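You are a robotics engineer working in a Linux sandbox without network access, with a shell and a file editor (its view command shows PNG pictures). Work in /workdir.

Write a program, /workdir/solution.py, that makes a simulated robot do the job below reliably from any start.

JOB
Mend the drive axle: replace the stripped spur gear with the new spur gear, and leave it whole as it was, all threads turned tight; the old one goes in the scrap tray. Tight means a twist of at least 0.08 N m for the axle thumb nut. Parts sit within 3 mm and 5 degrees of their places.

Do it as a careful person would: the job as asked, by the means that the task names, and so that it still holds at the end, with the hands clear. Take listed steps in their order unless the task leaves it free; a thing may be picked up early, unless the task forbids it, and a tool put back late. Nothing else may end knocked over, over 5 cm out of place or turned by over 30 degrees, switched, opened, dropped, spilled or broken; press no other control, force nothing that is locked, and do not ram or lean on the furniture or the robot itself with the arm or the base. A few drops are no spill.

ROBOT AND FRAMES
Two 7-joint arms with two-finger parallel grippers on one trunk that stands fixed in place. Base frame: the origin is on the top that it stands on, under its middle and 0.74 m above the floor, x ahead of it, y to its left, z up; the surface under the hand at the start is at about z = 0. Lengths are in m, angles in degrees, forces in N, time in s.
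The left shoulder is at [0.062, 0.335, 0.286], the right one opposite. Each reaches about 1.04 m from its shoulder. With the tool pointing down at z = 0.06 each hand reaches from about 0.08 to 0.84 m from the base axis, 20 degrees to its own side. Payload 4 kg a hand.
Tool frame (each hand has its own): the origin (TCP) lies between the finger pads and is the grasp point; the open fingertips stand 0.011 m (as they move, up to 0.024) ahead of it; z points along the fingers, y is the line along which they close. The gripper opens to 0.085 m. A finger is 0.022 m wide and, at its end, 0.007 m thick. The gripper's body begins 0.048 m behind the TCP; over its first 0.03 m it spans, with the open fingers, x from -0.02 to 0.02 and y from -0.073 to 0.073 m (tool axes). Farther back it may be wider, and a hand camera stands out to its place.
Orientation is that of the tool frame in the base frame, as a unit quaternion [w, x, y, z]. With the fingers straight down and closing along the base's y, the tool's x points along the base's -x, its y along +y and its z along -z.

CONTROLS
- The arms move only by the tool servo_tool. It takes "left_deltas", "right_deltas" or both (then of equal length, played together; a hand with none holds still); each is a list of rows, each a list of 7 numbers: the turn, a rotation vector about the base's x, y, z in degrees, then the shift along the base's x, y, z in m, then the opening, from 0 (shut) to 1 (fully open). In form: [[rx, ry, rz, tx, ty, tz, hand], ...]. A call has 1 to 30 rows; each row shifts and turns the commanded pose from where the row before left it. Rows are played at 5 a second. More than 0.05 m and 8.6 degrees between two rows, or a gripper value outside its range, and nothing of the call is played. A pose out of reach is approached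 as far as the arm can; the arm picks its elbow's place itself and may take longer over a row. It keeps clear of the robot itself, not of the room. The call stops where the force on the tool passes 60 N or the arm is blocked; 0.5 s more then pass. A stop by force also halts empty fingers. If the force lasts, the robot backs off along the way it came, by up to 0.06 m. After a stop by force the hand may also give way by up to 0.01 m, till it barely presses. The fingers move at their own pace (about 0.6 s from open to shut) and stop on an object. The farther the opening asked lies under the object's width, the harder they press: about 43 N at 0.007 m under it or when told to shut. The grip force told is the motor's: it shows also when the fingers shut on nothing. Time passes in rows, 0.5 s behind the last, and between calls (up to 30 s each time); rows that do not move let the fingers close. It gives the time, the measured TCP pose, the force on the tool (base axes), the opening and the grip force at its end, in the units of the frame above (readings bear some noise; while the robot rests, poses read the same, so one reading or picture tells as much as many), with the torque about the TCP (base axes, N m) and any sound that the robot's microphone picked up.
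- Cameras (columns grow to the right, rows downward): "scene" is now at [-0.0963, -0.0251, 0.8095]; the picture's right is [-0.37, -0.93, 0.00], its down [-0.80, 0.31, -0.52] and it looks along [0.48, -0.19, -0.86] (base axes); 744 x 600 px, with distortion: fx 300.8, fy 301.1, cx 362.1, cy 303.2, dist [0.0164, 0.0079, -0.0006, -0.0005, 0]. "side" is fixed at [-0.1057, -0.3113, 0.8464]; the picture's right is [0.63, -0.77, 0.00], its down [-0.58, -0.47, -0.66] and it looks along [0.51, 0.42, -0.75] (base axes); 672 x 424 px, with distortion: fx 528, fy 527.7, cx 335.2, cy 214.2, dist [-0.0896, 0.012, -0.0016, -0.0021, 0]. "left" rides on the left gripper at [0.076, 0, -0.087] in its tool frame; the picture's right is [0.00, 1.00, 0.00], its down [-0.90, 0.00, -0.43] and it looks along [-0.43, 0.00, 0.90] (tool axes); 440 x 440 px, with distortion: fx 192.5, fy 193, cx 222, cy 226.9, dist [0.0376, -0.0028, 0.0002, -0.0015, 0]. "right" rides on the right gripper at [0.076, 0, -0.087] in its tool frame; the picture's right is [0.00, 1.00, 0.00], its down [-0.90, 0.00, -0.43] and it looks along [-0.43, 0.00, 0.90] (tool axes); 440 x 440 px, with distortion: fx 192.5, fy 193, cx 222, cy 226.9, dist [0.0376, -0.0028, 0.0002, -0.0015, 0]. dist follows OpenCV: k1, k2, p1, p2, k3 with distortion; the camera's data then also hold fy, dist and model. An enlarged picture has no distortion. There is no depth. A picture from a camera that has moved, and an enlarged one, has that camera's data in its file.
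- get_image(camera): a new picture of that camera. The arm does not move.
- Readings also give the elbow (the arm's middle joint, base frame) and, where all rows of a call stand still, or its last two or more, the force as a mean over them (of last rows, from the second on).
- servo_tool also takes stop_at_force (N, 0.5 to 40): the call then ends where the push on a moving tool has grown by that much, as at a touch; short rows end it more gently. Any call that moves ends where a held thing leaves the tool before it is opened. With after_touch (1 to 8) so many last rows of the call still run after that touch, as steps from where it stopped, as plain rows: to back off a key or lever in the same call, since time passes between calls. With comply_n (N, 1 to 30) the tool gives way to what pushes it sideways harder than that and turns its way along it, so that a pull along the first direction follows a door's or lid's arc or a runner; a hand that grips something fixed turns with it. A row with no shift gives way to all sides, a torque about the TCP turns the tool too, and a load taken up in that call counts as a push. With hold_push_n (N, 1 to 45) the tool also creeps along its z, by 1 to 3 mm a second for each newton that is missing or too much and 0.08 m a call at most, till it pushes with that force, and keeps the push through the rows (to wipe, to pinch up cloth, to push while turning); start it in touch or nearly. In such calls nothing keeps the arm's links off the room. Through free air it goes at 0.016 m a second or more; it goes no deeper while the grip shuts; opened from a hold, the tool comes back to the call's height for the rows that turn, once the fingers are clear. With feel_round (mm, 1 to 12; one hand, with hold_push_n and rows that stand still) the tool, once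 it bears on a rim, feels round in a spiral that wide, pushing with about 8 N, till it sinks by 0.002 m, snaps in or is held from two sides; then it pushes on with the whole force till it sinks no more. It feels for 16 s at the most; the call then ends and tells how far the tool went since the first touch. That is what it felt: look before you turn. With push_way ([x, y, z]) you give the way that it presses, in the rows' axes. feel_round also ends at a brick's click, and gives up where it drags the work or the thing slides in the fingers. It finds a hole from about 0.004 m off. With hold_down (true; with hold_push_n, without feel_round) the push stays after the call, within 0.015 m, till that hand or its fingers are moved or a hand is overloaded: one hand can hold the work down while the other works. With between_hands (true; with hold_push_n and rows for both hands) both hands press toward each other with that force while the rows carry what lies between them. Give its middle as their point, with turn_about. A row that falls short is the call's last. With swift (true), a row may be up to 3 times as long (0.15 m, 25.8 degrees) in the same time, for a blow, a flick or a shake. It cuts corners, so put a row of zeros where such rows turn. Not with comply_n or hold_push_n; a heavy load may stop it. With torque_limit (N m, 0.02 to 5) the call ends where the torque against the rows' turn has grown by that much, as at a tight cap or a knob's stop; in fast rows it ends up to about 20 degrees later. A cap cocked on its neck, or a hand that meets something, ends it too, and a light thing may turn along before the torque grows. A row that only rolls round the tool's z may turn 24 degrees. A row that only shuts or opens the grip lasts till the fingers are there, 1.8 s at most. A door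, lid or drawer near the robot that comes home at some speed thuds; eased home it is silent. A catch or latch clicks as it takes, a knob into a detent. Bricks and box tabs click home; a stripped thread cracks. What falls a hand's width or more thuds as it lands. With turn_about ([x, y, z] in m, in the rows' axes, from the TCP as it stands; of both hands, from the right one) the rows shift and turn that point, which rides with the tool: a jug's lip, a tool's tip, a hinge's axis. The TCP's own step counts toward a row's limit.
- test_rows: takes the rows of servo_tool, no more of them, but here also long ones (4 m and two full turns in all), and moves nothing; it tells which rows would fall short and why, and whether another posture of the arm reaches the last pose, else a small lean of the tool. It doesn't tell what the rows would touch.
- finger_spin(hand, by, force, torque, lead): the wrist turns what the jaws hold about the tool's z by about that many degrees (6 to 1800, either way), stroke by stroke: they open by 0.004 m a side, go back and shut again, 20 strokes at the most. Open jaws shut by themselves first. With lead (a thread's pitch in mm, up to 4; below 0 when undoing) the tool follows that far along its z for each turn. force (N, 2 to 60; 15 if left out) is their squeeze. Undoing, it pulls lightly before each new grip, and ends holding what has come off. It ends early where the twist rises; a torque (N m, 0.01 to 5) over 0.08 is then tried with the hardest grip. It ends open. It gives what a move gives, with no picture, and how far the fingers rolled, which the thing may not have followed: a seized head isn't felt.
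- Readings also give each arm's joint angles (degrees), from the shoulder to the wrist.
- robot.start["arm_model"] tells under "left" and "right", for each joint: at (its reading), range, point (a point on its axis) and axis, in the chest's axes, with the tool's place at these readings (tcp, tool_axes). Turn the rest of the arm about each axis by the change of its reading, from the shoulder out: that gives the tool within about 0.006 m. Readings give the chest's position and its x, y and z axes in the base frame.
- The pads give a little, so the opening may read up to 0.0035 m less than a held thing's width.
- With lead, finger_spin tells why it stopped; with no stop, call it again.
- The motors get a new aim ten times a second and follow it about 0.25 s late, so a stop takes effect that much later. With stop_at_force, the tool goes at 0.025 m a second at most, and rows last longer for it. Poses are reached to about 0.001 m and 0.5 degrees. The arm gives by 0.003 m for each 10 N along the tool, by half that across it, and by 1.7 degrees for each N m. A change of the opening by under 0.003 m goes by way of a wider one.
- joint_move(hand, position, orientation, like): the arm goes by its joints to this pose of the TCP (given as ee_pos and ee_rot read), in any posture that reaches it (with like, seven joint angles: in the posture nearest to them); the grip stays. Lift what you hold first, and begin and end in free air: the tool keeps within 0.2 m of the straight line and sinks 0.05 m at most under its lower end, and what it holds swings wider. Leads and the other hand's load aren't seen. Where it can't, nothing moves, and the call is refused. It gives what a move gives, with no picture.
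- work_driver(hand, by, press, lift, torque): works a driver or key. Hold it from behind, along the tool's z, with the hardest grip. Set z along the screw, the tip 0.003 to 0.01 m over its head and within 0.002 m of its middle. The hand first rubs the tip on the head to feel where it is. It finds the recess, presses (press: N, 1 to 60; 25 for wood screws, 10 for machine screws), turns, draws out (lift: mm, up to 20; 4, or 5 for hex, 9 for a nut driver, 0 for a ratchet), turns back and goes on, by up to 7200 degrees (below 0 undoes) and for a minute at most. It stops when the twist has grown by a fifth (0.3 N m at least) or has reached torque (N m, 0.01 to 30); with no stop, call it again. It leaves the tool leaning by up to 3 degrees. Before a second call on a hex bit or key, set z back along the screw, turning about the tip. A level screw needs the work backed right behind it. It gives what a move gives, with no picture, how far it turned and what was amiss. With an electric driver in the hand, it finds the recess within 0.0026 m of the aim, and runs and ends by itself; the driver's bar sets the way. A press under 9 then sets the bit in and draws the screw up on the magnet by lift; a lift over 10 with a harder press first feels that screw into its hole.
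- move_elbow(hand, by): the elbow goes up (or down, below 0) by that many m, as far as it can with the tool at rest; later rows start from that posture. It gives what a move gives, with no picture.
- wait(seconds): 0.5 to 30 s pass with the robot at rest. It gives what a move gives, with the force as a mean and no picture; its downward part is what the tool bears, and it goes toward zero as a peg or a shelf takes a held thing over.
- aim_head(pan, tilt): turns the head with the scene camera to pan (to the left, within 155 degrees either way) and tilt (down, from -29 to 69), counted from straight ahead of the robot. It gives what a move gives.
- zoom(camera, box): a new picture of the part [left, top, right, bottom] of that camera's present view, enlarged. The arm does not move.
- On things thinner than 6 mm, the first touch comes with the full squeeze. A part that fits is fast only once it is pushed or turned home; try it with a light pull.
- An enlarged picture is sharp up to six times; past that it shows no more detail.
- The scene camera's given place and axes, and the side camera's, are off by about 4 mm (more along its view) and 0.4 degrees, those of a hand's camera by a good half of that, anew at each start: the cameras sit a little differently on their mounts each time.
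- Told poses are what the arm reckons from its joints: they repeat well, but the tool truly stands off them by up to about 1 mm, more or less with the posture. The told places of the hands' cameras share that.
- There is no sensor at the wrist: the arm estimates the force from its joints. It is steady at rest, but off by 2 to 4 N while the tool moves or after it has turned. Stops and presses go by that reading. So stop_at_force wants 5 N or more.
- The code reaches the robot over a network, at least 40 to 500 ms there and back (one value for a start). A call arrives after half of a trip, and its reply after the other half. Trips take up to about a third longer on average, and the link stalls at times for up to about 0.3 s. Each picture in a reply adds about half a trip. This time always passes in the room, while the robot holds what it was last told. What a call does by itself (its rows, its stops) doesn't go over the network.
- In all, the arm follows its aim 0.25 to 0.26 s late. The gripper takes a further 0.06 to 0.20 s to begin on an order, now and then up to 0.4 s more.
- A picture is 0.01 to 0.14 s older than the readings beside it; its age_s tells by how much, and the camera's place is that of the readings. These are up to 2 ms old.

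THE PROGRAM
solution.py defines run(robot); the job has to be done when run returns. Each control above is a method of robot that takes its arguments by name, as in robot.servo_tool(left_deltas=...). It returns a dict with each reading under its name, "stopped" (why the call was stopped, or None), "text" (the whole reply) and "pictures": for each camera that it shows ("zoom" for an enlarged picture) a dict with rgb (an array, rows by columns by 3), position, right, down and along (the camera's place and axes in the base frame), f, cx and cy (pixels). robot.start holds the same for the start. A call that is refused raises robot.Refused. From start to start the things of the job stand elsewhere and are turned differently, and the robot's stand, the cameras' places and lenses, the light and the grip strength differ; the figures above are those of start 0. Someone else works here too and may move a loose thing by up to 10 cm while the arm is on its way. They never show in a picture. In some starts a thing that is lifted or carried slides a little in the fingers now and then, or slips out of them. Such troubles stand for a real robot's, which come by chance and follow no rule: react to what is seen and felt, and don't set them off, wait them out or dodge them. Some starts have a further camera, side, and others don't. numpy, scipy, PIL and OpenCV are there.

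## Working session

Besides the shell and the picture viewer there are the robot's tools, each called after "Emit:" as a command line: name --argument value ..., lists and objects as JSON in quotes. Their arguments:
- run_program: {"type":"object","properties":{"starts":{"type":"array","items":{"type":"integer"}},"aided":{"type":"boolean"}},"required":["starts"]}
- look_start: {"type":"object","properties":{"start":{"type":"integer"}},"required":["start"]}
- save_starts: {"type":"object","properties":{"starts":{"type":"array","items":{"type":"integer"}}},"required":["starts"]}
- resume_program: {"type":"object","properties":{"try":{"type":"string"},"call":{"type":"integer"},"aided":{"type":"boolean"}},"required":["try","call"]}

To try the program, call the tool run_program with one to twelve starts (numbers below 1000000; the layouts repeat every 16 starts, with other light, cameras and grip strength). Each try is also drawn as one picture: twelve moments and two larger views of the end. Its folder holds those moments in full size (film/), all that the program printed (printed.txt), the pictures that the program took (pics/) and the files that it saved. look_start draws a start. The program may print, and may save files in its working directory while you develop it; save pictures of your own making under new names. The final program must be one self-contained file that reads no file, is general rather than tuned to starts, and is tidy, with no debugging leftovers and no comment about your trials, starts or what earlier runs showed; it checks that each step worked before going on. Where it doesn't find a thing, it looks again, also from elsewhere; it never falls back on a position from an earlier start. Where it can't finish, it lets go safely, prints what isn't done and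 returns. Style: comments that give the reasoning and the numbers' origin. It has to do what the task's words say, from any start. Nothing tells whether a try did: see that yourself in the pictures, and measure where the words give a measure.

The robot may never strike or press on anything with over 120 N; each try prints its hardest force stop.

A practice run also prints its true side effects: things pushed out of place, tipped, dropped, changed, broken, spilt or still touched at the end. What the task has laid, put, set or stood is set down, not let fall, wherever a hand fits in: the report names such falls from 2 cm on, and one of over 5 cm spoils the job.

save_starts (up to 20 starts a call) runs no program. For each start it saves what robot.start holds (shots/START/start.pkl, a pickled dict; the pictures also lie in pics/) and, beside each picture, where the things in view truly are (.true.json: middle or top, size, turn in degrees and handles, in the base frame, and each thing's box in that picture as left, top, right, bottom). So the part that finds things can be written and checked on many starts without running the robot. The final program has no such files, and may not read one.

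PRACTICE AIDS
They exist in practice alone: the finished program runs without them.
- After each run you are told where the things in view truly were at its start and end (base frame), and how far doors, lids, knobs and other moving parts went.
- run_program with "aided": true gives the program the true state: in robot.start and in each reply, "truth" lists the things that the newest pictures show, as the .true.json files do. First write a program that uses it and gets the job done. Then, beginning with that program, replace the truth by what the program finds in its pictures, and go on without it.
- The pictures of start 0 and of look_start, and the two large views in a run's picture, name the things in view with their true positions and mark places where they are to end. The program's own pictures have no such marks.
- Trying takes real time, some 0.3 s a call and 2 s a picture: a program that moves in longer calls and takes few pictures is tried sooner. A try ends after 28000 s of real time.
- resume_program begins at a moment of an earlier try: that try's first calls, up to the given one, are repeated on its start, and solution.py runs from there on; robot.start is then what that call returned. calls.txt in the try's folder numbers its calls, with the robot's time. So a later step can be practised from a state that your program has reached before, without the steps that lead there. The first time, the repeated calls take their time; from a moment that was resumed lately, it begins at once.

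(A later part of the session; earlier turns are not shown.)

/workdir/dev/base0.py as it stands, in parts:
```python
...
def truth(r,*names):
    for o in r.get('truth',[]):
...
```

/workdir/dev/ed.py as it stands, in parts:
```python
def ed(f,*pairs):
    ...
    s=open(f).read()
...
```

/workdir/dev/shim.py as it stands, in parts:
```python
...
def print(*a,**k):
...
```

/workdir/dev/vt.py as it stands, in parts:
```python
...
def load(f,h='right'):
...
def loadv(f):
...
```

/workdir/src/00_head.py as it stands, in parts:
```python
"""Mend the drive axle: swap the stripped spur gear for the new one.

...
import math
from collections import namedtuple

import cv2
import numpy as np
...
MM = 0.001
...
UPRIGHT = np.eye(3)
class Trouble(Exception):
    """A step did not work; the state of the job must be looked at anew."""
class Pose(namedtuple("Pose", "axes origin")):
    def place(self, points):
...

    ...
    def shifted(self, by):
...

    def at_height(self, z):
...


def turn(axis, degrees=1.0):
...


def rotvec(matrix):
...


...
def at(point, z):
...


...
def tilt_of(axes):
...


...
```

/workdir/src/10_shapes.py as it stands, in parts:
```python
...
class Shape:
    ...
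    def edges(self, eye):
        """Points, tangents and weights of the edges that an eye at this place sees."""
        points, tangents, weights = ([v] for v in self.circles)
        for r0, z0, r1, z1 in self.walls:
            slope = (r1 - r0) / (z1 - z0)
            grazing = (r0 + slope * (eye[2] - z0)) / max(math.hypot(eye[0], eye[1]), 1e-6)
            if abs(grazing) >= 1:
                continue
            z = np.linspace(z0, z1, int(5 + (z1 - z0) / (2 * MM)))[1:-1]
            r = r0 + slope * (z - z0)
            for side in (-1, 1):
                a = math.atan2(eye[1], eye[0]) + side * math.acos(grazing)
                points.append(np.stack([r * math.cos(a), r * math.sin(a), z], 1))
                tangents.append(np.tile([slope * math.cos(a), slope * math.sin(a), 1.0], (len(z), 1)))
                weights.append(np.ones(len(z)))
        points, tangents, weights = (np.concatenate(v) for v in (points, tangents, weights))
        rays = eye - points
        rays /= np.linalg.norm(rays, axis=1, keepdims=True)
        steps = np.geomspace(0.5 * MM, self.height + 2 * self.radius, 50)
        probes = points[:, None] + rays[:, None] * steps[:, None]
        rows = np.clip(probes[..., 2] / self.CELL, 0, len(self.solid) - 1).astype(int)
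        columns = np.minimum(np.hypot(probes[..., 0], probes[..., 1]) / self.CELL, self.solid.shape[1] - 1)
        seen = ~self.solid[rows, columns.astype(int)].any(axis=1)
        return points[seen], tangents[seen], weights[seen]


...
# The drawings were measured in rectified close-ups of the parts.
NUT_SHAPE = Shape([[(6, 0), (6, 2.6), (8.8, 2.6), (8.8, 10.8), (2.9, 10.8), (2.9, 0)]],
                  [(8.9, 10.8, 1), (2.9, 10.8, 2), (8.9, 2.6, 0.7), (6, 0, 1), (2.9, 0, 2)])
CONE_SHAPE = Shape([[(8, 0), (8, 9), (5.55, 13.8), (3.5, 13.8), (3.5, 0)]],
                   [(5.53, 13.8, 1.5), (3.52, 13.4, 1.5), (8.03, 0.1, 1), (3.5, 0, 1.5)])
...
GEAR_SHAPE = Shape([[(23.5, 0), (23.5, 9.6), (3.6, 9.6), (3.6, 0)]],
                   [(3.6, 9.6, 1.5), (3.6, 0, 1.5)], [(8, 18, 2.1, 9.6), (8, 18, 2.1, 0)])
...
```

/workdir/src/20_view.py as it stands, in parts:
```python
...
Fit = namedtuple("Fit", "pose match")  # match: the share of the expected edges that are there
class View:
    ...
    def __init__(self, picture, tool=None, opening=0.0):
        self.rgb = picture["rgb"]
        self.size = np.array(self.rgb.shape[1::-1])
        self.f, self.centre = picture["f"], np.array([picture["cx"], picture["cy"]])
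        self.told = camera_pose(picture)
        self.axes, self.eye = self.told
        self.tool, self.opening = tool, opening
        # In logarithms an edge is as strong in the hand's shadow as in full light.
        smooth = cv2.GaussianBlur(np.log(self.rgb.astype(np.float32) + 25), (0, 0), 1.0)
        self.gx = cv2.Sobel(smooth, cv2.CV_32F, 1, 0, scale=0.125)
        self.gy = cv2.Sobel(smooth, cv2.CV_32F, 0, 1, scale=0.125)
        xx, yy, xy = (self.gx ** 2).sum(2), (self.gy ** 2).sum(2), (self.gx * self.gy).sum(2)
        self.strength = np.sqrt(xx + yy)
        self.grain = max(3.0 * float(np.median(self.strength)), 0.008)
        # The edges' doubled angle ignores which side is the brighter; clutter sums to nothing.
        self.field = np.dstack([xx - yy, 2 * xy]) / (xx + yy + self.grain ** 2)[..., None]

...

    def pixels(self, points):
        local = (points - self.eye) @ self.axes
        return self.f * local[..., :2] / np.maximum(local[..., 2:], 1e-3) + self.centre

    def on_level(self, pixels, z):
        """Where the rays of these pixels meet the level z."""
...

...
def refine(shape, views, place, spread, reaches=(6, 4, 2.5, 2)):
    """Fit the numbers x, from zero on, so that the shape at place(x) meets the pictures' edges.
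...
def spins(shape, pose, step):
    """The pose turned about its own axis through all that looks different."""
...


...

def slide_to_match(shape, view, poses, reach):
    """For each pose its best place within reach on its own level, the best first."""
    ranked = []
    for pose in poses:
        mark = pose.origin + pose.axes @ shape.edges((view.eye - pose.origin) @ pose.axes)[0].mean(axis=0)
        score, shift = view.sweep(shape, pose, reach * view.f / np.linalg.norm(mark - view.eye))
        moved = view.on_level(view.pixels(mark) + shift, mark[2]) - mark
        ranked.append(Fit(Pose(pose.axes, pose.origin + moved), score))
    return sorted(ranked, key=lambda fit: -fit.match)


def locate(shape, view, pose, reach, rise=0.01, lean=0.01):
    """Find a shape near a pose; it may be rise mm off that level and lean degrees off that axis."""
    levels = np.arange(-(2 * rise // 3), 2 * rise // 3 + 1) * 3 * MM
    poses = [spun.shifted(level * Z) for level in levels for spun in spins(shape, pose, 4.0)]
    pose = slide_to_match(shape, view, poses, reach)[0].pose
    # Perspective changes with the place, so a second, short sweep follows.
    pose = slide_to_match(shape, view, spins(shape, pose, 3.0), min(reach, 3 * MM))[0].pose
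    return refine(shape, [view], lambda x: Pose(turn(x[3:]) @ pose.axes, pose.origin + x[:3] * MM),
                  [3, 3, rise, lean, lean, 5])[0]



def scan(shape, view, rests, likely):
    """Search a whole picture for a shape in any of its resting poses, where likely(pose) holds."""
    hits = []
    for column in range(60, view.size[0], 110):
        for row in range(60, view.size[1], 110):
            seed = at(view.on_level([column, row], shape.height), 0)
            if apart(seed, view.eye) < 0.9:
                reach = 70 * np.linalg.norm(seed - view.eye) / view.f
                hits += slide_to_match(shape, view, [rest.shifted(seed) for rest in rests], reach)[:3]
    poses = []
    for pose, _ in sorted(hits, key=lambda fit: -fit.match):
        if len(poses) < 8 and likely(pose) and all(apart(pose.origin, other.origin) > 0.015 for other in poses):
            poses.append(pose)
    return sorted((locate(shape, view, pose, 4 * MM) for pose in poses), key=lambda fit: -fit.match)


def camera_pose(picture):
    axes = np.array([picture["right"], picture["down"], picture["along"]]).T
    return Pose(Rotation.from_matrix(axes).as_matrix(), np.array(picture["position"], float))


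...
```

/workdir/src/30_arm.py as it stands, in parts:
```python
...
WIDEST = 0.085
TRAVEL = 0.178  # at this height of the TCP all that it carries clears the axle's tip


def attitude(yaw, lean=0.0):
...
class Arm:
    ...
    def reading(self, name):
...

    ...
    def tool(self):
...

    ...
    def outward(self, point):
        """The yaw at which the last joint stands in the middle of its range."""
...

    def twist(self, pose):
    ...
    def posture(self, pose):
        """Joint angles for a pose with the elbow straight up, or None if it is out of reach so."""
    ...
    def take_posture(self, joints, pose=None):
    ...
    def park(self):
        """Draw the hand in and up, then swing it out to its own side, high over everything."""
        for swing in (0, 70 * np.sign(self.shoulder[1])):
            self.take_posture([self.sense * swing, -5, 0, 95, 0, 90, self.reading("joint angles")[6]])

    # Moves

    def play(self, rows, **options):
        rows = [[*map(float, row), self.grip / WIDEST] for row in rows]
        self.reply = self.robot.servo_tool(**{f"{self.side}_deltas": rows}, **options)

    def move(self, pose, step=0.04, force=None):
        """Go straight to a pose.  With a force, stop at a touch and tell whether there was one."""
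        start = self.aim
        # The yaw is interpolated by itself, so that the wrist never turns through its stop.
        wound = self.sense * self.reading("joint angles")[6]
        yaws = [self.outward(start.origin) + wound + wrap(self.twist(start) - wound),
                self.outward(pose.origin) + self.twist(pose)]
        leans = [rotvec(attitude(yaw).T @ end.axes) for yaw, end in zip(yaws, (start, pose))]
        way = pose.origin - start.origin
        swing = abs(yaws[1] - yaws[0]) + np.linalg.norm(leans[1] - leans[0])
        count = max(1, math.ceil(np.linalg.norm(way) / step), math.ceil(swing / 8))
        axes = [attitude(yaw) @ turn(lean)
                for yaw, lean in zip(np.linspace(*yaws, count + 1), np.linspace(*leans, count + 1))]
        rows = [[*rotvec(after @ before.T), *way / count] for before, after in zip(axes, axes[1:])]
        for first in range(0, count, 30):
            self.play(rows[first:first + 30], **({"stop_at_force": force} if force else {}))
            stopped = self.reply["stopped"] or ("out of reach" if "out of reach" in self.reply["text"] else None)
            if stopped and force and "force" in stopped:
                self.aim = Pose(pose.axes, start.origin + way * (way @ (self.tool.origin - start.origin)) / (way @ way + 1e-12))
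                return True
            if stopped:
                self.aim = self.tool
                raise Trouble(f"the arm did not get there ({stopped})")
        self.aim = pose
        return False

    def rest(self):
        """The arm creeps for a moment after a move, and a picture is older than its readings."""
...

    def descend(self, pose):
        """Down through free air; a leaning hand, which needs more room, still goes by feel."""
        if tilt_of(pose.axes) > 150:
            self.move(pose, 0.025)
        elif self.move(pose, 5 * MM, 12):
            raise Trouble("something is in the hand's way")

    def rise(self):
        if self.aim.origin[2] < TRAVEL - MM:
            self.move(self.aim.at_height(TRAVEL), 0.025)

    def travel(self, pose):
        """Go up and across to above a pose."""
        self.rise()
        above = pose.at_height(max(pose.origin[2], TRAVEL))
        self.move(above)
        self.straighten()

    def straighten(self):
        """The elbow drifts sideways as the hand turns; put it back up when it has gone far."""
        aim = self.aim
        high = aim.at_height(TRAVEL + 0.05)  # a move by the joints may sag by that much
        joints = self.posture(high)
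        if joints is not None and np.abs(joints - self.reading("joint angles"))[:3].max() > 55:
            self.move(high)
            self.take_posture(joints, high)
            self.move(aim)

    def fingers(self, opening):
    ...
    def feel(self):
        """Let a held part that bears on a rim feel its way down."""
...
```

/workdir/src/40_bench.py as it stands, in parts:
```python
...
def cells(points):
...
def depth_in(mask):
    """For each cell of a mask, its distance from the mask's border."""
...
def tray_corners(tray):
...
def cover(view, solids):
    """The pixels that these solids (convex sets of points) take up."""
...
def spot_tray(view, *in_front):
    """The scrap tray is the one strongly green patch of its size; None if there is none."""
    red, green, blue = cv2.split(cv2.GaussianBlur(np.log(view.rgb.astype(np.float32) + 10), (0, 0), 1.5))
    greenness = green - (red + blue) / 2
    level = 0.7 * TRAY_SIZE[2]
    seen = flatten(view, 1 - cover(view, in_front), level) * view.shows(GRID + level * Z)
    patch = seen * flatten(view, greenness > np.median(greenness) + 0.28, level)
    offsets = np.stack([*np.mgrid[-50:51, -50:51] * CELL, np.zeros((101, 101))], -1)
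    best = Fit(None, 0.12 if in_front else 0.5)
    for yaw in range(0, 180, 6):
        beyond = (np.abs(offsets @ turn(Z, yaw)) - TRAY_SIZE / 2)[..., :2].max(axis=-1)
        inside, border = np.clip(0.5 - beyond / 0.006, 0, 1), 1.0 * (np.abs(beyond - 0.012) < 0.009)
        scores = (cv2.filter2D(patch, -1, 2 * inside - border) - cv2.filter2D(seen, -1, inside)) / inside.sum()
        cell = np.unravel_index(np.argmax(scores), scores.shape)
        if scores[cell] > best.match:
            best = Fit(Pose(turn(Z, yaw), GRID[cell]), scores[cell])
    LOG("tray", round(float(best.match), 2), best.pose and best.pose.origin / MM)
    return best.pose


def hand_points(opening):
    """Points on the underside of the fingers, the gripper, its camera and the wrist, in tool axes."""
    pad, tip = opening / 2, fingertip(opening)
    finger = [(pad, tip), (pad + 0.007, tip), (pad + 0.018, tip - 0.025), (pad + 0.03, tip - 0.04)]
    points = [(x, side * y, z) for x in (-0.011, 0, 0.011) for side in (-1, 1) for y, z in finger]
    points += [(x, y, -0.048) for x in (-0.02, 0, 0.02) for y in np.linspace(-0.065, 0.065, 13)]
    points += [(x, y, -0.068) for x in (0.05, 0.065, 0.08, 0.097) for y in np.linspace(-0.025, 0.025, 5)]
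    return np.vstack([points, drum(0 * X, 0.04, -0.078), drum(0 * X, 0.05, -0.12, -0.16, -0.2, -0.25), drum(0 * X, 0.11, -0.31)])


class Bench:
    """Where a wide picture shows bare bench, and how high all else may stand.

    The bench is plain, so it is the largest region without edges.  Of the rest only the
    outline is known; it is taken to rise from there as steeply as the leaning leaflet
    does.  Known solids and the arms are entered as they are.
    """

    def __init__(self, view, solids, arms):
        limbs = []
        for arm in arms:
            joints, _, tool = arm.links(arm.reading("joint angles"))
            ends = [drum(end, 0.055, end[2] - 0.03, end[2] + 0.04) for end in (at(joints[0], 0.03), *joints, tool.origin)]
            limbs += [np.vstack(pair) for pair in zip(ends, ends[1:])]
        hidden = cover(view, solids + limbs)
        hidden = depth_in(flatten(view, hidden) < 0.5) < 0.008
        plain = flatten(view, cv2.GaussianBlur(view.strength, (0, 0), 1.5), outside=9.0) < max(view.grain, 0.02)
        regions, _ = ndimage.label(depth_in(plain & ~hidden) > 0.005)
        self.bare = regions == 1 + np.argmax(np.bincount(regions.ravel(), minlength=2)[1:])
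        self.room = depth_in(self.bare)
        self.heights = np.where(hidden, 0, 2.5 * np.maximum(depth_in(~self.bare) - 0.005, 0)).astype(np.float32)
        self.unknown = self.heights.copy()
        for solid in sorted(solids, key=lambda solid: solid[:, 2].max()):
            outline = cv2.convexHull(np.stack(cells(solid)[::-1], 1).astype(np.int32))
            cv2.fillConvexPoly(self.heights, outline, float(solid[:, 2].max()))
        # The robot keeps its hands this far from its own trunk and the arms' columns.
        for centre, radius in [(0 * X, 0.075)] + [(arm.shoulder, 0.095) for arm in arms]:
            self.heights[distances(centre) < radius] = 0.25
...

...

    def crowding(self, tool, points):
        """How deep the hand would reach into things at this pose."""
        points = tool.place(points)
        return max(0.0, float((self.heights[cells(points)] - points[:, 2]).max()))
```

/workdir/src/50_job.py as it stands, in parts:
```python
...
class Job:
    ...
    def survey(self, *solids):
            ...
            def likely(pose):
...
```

View /workdir/pics/a.png

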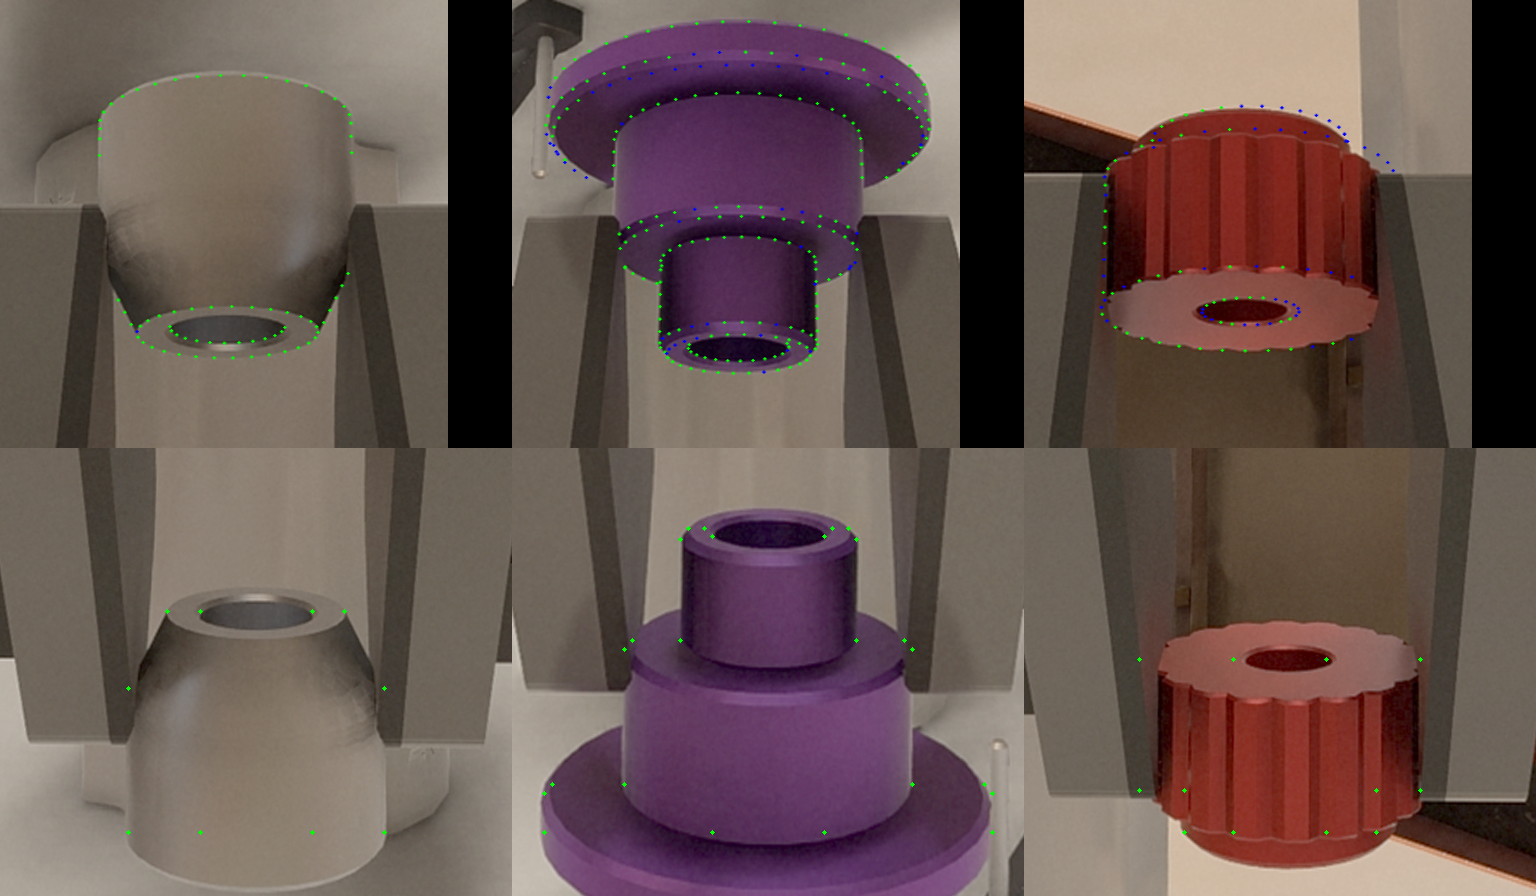

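```bash
cd /workdir; grep -l test_rows runs/*/calls.txt; grep -h -i -A3 "test_rows\|would fall\|all rows" runs/*/printed.txt | head -10 | cut -c1-400; grep -h "^choose" runs/012*/log.txt runs/011*/log.txt | cut -c1-80 | head -60 | tr '\n' ';'; cat dev/ed.py; python - <<'E'
import pickle,numpy as np
for i in range(16):
    s=pickle.load(open(f'/workdir/shots/{i}/start.pkl','rb'));print(i,s['left_ee_pos'],s['right_ee_pos'],np.round(s['left_joint angles']),s['head pan, tilt'])
E
```

```text
runs/004_start0/calls.txt
runs/008_start1/calls.txt
runs/008_start11/calls.txt
runs/008_start14/calls.txt
runs/008_start2/calls.txt
runs/008_start4/calls.txt
runs/008_start6/calls.txt
{'stopped': None, 'text': "right hand would fall short: row 1, 2 (row 1: the arm would meet the robot's body; short by 0.048 m and 0.0 degrees; another posture of the arm reaches the last pose)", 'right hand would fall short': "row 1, 2 (row 1: the arm would meet the robot's body; short by 0.048 m and 0.0 degrees; another posture of the arm reaches the last pose)", 'pictures': {}}
{'stopped': None, 'text': 'every row is in reach', 'every row is in reach': '', 'pictures': {}}
choose 0 0 5.1;choose 0 0 0.0;choose 0 0 0.0;choose 0 4 0.0;choose 0 4 0.0;choose -46 24 0.0;choose -91 24 0.5;choose -15 0 0.0;choose 0 0 0.0;choose 30 0 0.0;choose 0 0 0.0;choose 15 0 0.0;choose 0 0 0.4;choose 0 0 0.0;choose 0 0 0.0;choose 0 0 0.0;choose -31 24 0.0;choose 30 24 0.0;choose -75 0 0.0;choose 0 0 0.0;choose 0 0 0.0;choose 0 0 0.0;choose 0 0 0.0;choose 0 0 0.3;choose 0 0 0.0;choose 0 0 0.0;choose 0 0 0.0;choose 0 0 0.0;choose 0 0 0.0;choose 0 0 0.0;choose -30 24 0.0;choose -15 24 0.8;choose -15 0 0.0;choose 0 0 0.0;choose 0 0 0.0;choose 0 0 0.0;choose 0 0 0.0;choose 0 0 0.0;choose 0 0 0.0;choose 0 0 0.0;choose 0 4 0.0;choose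 121 24 62.1;choose 0 0 0.0;choose -60 0 1.1;choose 0 0 0.0;choose 0 0 23.6;choose 0 0 0.0;choose 0 0 0.0;choose 0 0 0.0;choose -31 24 12.7;choose -31 24 22.6;choose -31 24 22.5;choose -31 24 22.5;choose -31 24 22.5;choose -31 24 22.6;choose -31 24 22.6;choose 0 0 0.0;choose 0 0 19.9;choose 0 0 0.0;choose 0 0 0.0;def ed(f,*pairs):
    f='/workdir/src/'+f if '/' not in f else f
    s=open(f).read()
    for a,b in zip(pairs[::2],pairs[1::2]):
        assert s.count(a)==1,(s.count(a),a)
        s=s.replace(a,b)
    open(f,'w').write(s)
0 [0.3591, 0.1156, 0.3902] [0.4257, -0.175, 0.3408] [ 17.   8. -22.  83.   3.  89. 141.] [-21.5, 59.0]
1 [0.3706, 0.0675, 0.3758] [0.3527, -0.2951, 0.387] [ 48.  13.  11.  80.  -2.  88. 142.] [2.0, 64.7]
2 [0.5392, -0.0693, 0.2865] [0.3311, -0.3177, 0.3861] [ 36.  48. -12.  38.   9.  95. 137.] [-40.6, 57.5]
3 [0.3635, 0.0967, 0.3766] [0.4961, -0.3171, 0.3236] [ 22.  10. -19.  83.   3.  87. 139.] [2.4, 59.1]
4 [0.4579, 0.0383, 0.3618] [0.3684, -0.2753, 0.3591] [ 29.  26. -13.  64.   6.  91. 140.] [-0.9, 57.8]
5 [0.4527, 0.0805, 0.3703] [0.462, -0.2871, 0.352] [ 20.  22. -20.  68.   8.  91. 141.] [-12.5, 46.9]
6 [0.3571, 0.1181, 0.3748] [0.4623, -0.2861, 0.3583] [ 14.   8. -25.  86.   4.  87. 141.] [16.2, 68.8]
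7 [0.3707, 0.0651, 0.4081] [0.3224, -0.1937, 0.4008] [ 18.  16. -32.  72.   8.  94. 132.] [0.2, 64.5]
8 [0.3671, 0.0809, 0.3894] [0.4068, -0.2143, 0.3382] [ 32.  12.  -9.  79.   2.  90. 139.] [9.0, 63.2]
9 [0.3674, 0.0836, 0.3792] [0.3698, -0.2735, 0.4017] [ 25.  12. -17.  80.   4.  88. 138.] [-23.2, 60.4]
10 [0.3615, 0.1044, 0.3968] [0.3225, -0.195, 0.3971] [ 27.   9. -12.  80.   2.  91. 141.] [-15.5, 65.5]
11 [0.4589, -0.0309, 0.3785] [0.4336, -0.4529, 0.3822] [ 45.  33.   8.  49.  -4.  99. 140.] [-11.9, 61.8]
12 [0.3695, -0.0697, 0.3956] [0.3942, -0.4309, 0.373] [ 60.  28.  16.  54.  -7.  99. 133.] [-11.3, 66.0]
13 [0.361, 0.1056, 0.4003] [0.3391, -0.1635, 0.406] [ 37.   8.   0.  80.   0.  91. 144.] [-2.5, 58.8]
14 [0.3679, 0.0769, 0.4041] [0.4342, -0.3264, 0.3845] [ 37.  12.  -3.  76.   1.  93. 140.] [2.3, 63.0]
15 [0.4584, 0.0354, 0.3632] [0.3799, -0.2602, 0.3817] [ 31.  26.  -9.  63.   4.  91. 140.] [-1.0, 65.5]
```

```bash
cd /workdir; cat > /tmp/e.py <<'E'
exec(open('dev/ed.py').read())
ed('10_shapes.py',
'''        points, tangents, weights = ([v] for v in self.circles)
''','''        points, tangents, weights = ([v] for v in self.circles)
        # Seen from the side, the rings fall onto a few lines, which must not count many times over.
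        above = abs(eye[2] - self.height / 2) / np.linalg.norm(eye)
        weights[0] = weights[0] * np.clip(2 * above, 0.25, 1)
''',
'[[(6, 0), (6, 2.6), (8.8, 2.6)','[[(7.1, 0), (7.1, 2.4), (8.8, 2.4)',
'(8.9, 2.6, 0.7), (6, 0, 1)','(8.9, 2.4, 0.7), (7.1, 0, 1)',
'[[(8, 0), (8, 9), (5.55','[[(8, 0), (8, 8.2), (5.55')
ed('20_view.py',
'''def slide_to_match(shape, view, poses, reach):
    """For each pose its best place within reach on its own level, the best first."""
''','''def slide_to_match(shape, view, poses, reach, level=True):
    """For each pose its best place within reach, on its level or else at its depth; the best first."""
''',
'''        moved = view.on_level(view.pixels(mark) + shift, mark[2]) - mark
        ranked.append(Fit(Pose(pose.axes, pose.origin + moved), score))
''','''        if level:
            moved = view.on_level(view.pixels(mark) + shift, mark[2]) - mark
        else:
            moved = view.axes[:, :2] @ shift * ((mark - view.eye) @ view.axes[:, 2]) / view.f
        ranked.append(Fit(pose.shifted(moved), score))
''',
'''def locate(shape, view, pose, reach, rise=0.01, lean=0.01):
    """Find a shape near a pose; it may be rise mm off that level and lean degrees off that axis."""
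    levels = np.arange(-(2 * rise // 3), 2 * rise // 3 + 1) * 3 * MM
    poses = [spun.shifted(level * Z) for level in levels for spun in spins(shape, pose, 4.0)]
    pose = slide_to_match(shape, view, poses, reach)[0].pose
    # Perspective changes with the place, so a second, short sweep follows.
    pose = slide_to_match(shape, view, spins(shape, pose, 3.0), min(reach, 3 * MM))[0].pose
    return refine(shape, [view], lambda x: Pose(turn(x[3:]) @ pose.axes, pose.origin + x[:3] * MM),
                  [3, 3, rise, lean, lean, 5])[0]

''','''def locate(shape, view, pose, reach, level=True, lean=0.01):
    """Find a shape near a pose, resting on that level or else free; it may lean by some degrees."""
    poses = [spun.shifted(depth * MM * view.axes[:, 2])
             for depth in ([0] if level else range(-6, 7, 3)) for spun in spins(shape, pose, 4.0)]
    pose = slide_to_match(shape, view, poses, reach, level)[0].pose
    # Perspective changes with the place, so a second, short sweep follows.
    pose = slide_to_match(shape, view, spins(shape, pose, 3.0), min(reach, 3 * MM), level)[0].pose
    frame = UPRIGHT if level else pose.axes
    return refine(shape, [view], lambda x: Pose(turn(frame @ x[3:]) @ pose.axes, pose.origin + x[:3] * MM),
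                  [3, 3, 0.01 if level else 3, lean, lean, 5])[0]
''',
'''def scan(shape, view, rests, likely):
    """Search a whole picture for a shape in any of its resting poses, where likely(pose) holds."""
''','''def scan(shape, view, likely=lambda pose: True):
    """Search a whole picture for a shape that stands on the bench where likely(pose) holds."""
''',
'[rest.shifted(seed) for rest in rests], reach)','spins(shape, Pose(UPRIGHT, seed), 10), reach)',
'''def camera_pose(picture):''','''def patches(shape, view, mask):
    """Rough poses for a shape, however it lies, at the patches of a mask that are about its size."""
    mask = cv2.morphologyEx(mask.astype(np.uint8), cv2.MORPH_CLOSE, np.ones((5, 5), np.uint8))
    for box in cv2.connectedComponentsWithStats(mask)[2][1:]:
        point = view.on_level(box[:2] + box[2:4] / 2, shape.height / 2)
        narrow, wide = np.sort(box[2:4]) * np.linalg.norm(point - view.eye) / view.f / shape.radius
        if narrow > 0.8 and 1.4 < wide < 5:
            yield Pose(UPRIGHT, at(point, 0))


def camera_pose(picture):''',
'''        smooth = cv2.GaussianBlur(np.log(self.rgb.astype(np.float32) + 25), (0, 0), 1.0)
        self.gx = cv2.Sobel(smooth, cv2.CV_32F, 1, 0, scale=0.125)
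        self.gy = cv2.Sobel(smooth, cv2.CV_32F, 0, 1, scale=0.125)
''','''        smooth = cv2.GaussianBlur(np.log(self.rgb.astype(np.float32) + 25), (0, 0), 1.0)
        self.gx, self.gy = (cv2.Sobel(smooth, cv2.CV_32F, *way, scale=0.125) for way in ((1, 0), (0, 1)))
''',
'''    def pixels(self, points):''','''    def marks(self, before=None):
        """The pixels with an edge; given the same view from earlier on, only those with a new one."""
        old = 0 if before is None else cv2.dilate(before.strength, np.ones((3, 3), np.uint8))
        return self.strength > max(self.grain, 0.02) + 1.5 * old

    def pixels(self, points):''')
ed('30_arm.py',
'''        """Draw the hand in and up, then swing it out to its own side, high over everything."""
        for swing in (0, 70 * np.sign(self.shoulder[1])):
            self.take_posture([self.sense * swing, -5, 0, 95, 0, 90, self.reading("joint angles")[6]])
''','''        """Raise the hand above the head: out of its view and of the other arm's way."""
        self.rise(TRAVEL + SAG)
        self.take_posture([self.sense * self.outward(self.aim.origin), 0, 0, 15, 0, 105, self.reading("joint angles")[6]])
''',
'''TRAVEL = 0.178  # at this height of the TCP all that it carries clears the axle's tip
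''','''TRAVEL = 0.178  # at this height of the TCP all that it carries clears the axle's tip
SAG = 0.05  # a move by the joints may sink that far under its lower end
''',
'''    def play(self, rows, **options):
        rows = [[*map(float, row), self.grip / WIDEST] for row in rows]
        self.reply = self.robot.servo_tool(**{f"{self.side}_deltas": rows}, **options)

    def move(self, pose, step=0.04, force=None):
        """Go straight to a pose.  With a force, stop at a touch and tell whether there was one."""
        start = self.aim
''','''    def deltas(self, rows):
        return {f"{self.side}_deltas": [[*map(float, row), self.grip / WIDEST] for row in rows]}

    def play(self, rows, **options):
        self.reply = self.robot.servo_tool(**self.deltas(rows), **options)

    def rows(self, pose, step, degrees=8):
        """Equal rows, of at most this step and turn, that lead straight to a pose."""
        start = self.aim
''',
'math.ceil(swing / 8))','math.ceil(swing / degrees))',
'''        rows = [[*rotvec(after @ before.T), *way / count] for before, after in zip(axes, axes[1:])]
        for first in range(0, count, 30):
''','''        return [[*rotvec(after @ before.T), *way / count] for before, after in zip(axes, axes[1:])]

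    def reaches(self, pose):
        """Whether the arm can go up, across and down to a pose without meeting itself or a stop."""
        above = pose.at_height(TRAVEL)
        if abs(self.twist(pose)) > 130 or any(self.posture(end) is None for end in (pose, above)):
            return False
        up = max(TRAVEL - self.aim.origin[2], 0) * Z
        rows = [[0, 0, 0, *up], *self.rows(above.shifted(-up), 0.1, 20), [0, 0, 0, *pose.origin - above.origin]]
        return "fall short" not in self.robot.test_rows(**self.deltas(rows))["text"]

    def move(self, pose, step=0.03, force=None):
        """Go straight to a pose.  With a force, stop at a touch and tell whether there was one."""
        rows, start, way = self.rows(pose, step), self.aim.origin, pose.origin - self.aim.origin
        for first in range(0, len(rows), 30):
''',
'''                self.aim = Pose(pose.axes, start.origin + way * (way @ (self.tool.origin - start.origin)) / (way @ way + 1e-12))
''','''                self.aim = Pose(pose.axes, start + way * (way @ (self.tool.origin - start)) / (way @ way + 1e-12))
''',
'''    def descend(self, pose):
        """Down through free air; a leaning hand, which needs more room, still goes by feel."""
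        if tilt_of(pose.axes) > 150:
            self.move(pose, 0.025)
        elif self.move(pose, 5 * MM, 12):
            raise Trouble("something is in the hand's way")

    def rise(self):
        if self.aim.origin[2] < TRAVEL - MM:
            self.move(self.aim.at_height(TRAVEL), 0.025)

    def travel(self, pose):
        """Go up and across to above a pose."""
        self.rise()
        above = pose.at_height(max(pose.origin[2], TRAVEL))
        self.move(above)
        self.straighten()

    def straighten(self):
        """The elbow drifts sideways as the hand turns; put it back up when it has gone far."""
        aim = self.aim
        high = aim.at_height(TRAVEL + 0.05)  # a move by the joints may sag by that much
        joints = self.posture(high)
        if joints is not None and np.abs(joints - self.reading("joint angles"))[:3].max() > 55:
            self.move(high)
            self.take_posture(joints, high)
            self.move(aim)
''','''    def rise(self, z=TRAVEL):
        if self.aim.origin[2] < z - MM:
            self.move(self.aim.at_height(z), 0.025)

    def travel(self, pose):
        """Go up and across to above a pose."""
        above = pose.at_height(max(pose.origin[2], TRAVEL))
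        high = above.shifted(SAG * Z)
        joints = self.posture(high)
        if joints is not None and self.aim.origin[2] > 0.6:  # it is parked
            self.take_posture(joints, high)
        self.rise()
        self.move(above)
        # The elbow drifts sideways as the hand turns; it is put back up when it has gone far.
        if joints is not None and np.abs(joints - self.reading("joint angles"))[:3].max() > 45:
            self.move(high)
            self.take_posture(joints, high)
            self.move(above)
''')
ed('40_bench.py',
'greenness > np.median(greenness) + 0.28, level)','np.clip((greenness - np.median(greenness) - 0.18) / 0.14, 0, 1), level)',
'''    does.  Known solids and the arms are entered as they are.
    """

    def __init__(self, view, solids, arms):''','''    does.  Known solids are entered as they are, and what is hidden stays as it was before.
    """

    def __init__(self, view, solids, arms, before):''',
'''        self.heights = np.where(hidden, 0, 2.5 * np.maximum(depth_in(~self.bare) - 0.005, 0)).astype(np.float32)
        self.unknown = self.heights.copy()
''','''        self.taken = np.where(hidden, before.taken if before else False, ~self.bare)
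        self.free = np.where(hidden, before.free if before else False, self.bare)
        self.unknown = self.taken * 2.5 * np.maximum(depth_in(~self.free) - 0.005, 0)
        self.heights = self.unknown.astype(np.float32)
''',
'''    def crowding(self, tool, points):
        """How deep the hand would reach into things at this pose."""
        points = tool.place(points)
        return max(0.0, float((self.heights[cells(points)] - points[:, 2]).max()))
''','''    def crowding(self, tool, opening, heights=None):
        """How deep the hand would reach into things at this pose."""
        points = tool.place(hand_points(round(opening, 3)))
        return max(0.0, float(((self.heights if heights is None else heights)[cells(points)] - points[:, 2]).max()))

    def bars(self, start, tool, opening):
        """Whether something tall stands in the way from a point across to above a pose."""
        way = [Pose(tool.axes, at(point, TRAVEL)) for point in np.linspace(start, tool.origin, 6)[2:]]
        return any(self.crowding(pose, opening, self.unknown) > 0.02 for pose in way)
''',
'def hand_points(opening):','@cache\ndef hand_points(opening):')
ed('00_head.py','from collections import namedtuple\n','from collections import namedtuple\nfrom functools import cache\n')
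E
python /tmp/e.py; python --version; cat > dev/t7.py <<'E'
exec(open('dev/vt.py').read())
out=[]
LOG=lambda *a: out.append(a[1])
for f in sorted(glob.glob('runs/01[1-4]_*/v*survey.pkl'))[::4]+sorted(glob.glob('runs/01[1-4]_*/v*above.pkl')):
    v=loadv(f);t=spot_tray(v);tr=v.truth.get('scrap tray')
    print(f[5:22],out[-1],None if t is None else (np.round((t.origin[:2]-tr['centre'][:2])/MM) if tr else ('NOT LISTED',t.origin)),'' if t or not tr else 'MISSED',end=' | ')
E
python dev/t7.py
```

```text
Python 3.13.15
011_start0/v002_s 0.94 [3. 7.]  | 011_start0/v107_s 0.94 [3. 1.]  | 011_start0/v166_s 0.94 [3. 1.]  | 011_start1/v002_s 0.94 [5. 7.]  | 011_start1/v118_s 0.94 [1. 1.]  | 011_start1/v180_s 0.94 [1. 1.]  | 011_start14/v002_ 0.94 ('NOT LISTED', array([ 0.13, -0.09,  0.  ]))  | 011_start14/v121_ 0.93 [ 2. -1.]  | 011_start14/v185_ 0.62 [ 0. -1.]  | 011_start2/v002_s 0.94 [-4.  3.]  | 011_start2/v114_s 0.94 [0. 1.]  | 011_start2/v172_s 0.9 [-2.  1.]  | 012_start14/v002_ 0.94 ('NOT LISTED', array([ 0.13, -0.09,  0.  ]))  | 012_start14/v114_ 0.93 [ 2. -1.]  | 012_start14/v183_ 0.5 None MISSED | 012_start14/v333_ 0.53 [ 2. -1.]  | 012_start2/v091_s 0.94 [0. 1.]  | 012_start2/v170_s 0.5 None MISSED | 012_start2/v318_s 0.55 [0. 1.]  | 012_start4/v094_s 0.94 [ 1. -1.]  | 012_start4/v156_s 0.93 [ 1. -1.]  | 012_start4/v213_s 0.56 [-1. -1.]  | 012_start4/v351_s 0.59 [ 1. -1.]  | 012_start6/v090_s 0.88 [2. 0.]  | 012_start6/v163_s 0.89 [2. 0.]  | 012_start6/v179_s 0.89 [2. 0.]  | 013_start14/v209_ 0.5 None MISSED | 013_start14/v237_ 0.53 [ 2. -1.]  | 013_start14/v263_ 0.53 ('NOT LISTED', array([ 0.13, -0.09,  0.  ]))  | 013_start14/v287_ 0.53 [ 2. -1.]  | 014_start2/v191_s 0.5 None MISSED | 014_start2/v239_s 0.5 None MISSED | 011_start14/v027_ 0.9 [ 0. -1.]  | 012_start14/v027_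 0.9 [ 0. -1.]  | 012_start14/v181_ 0.5 None MISSED | 012_start2/v168_v 0.5 None MISSED | 012_start4/v027_v 0.94 [1. 1.]  | 012_start4/v211_v 0.52 [-1.  1.]  | 014_start2/v205_v 0.5 None MISSED | 014_start2/v238_v 0.5 None MISSED | 
```

```bash
cd /workdir; cat > /tmp/e.py <<'E'
exec(open('dev/ed.py').read())
ed('40_bench.py',
'''        inside, border = np.clip(0.5 - beyond / 0.006, 0, 1), 1.0 * (np.abs(beyond - 0.012) < 0.009)
''','''        inside = np.interp(beyond, [-0.02, -0.012, -0.003, 0.003], [0.1, 1, 1, 0])  # things may lie in its middle
        border = 0.5 * (np.abs(beyond - 0.012) < 0.009)
''',
'(greenness - np.median(greenness) - 0.18) / 0.14','(greenness - np.median(greenness) - 0.18) / 0.1')
E
python /tmp/e.py; cat > dev/t7.py <<'E'
exec(open('dev/vt.py').read())
out=[]
LOG=lambda *a: out.append(a[1])
src=open('src/40_bench.py').read().replace('0.12 if in_front else 0.5','-1');exec(src)
for f in sorted(glob.glob('runs/01[1-4]_*/v*survey.pkl'))[::7]+sorted(glob.glob('runs/01[1-4]_*/v*above.pkl')):
    v=loadv(f);t=spot_tray(v);tr=v.truth.get('scrap tray')
    v.rgb[cv2.dilate(cover(v,[tray_corners(t)]),np.ones((9,9),'uint8'))>0]=np.median(v.rgb,axis=(0,1));spot_tray(v)
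    print(f[5:22],out[-2:],np.round((t.origin[:2]-tr['centre'][:2])/MM) if tr else '',end=' | ')
for f in sorted(glob.glob('runs/01[2-4]_*/v*_scrap.pkl')):
    v=loadv(f);tr=v.truth.get('scrap tray');g=v.truth['stripped spur gear']['centre']
    t=spot_tray(v,GEAR_SHAPE.hull+g-0.005*Z);print(f,out[-1],t.origin,tr and tr['centre'])
E
python dev/t7.py
```

```text
011_start0/v002_s [0.91, 0.0] [3. 7.] | 011_start0/v159_s [0.91, 0.01] [3. 1.] | 011_start1/v074_s [0.91, 0.01] [1. 1.] | 011_start1/v187_s [0.91, 0.0] [1. 1.] | 011_start14/v121_ [0.94, 0.01] [ 2. -1.] | 011_start14/v206_ [0.55, 0.01] [ 2. -1.] | 011_start2/v157_s [0.91, 0.04] [0. 1.] | 012_start14/v022_ [0.94, 0.01] [ 2. -1.] | 012_start14/v183_ [0.58, 0.01] [ 2. -1.] | 012_start2/v067_s [0.91, 0.04] [0. 1.] | 012_start2/v242_s [0.8, 0.04] [0. 1.] | 012_start4/v102_s [0.91, 0.01] [ 1. -1.] | 012_start4/v213_s [0.77, 0.0] [-1. -1.] | 012_start6/v071_s [0.91, 0.0] [2. 0.] | 012_start6/v171_s [0.91, 0.0] [2. 0.] | 013_start14/v218_ [0.87, 0.01] [ 2. -1.] | 013_start14/v263_ [0.87, 0.01]  | 014_start2/v185_s [0.18, 0.0] [-2.  1.] | 011_start14/v027_ [0.92, 0.0] [ 0. -1.] | 012_start14/v027_ [0.92, 0.0] [ 0. -1.] | 012_start14/v181_ [0.84, 0.0] [ 0. -1.] | 012_start2/v168_v [0.77, 0.0] [2. 1.] | 012_start4/v027_v [0.93, 0.04] [1. 1.] | 012_start4/v211_v [0.85, 0.1] [-1.  1.] | 014_start2/v205_v [0.32, 0.01] [-4. -1.] | 014_start2/v238_v [0.1, 0.0] [-76. 311.] | runs/012_start14/v174_scrap.pkl 0.45 [ 0.13 -0.09  0.  ] [0.124, -0.085, 0.013]
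runs/012_start2/v161_scrap.pkl 0.41 [ 0.28 -0.23  0.  ] [0.28, -0.235, 0.013]
runs/012_start4/v204_scrap.pkl 0.41 [0.4  0.05 0.  ] [0.397, 0.045, 0.013]
```

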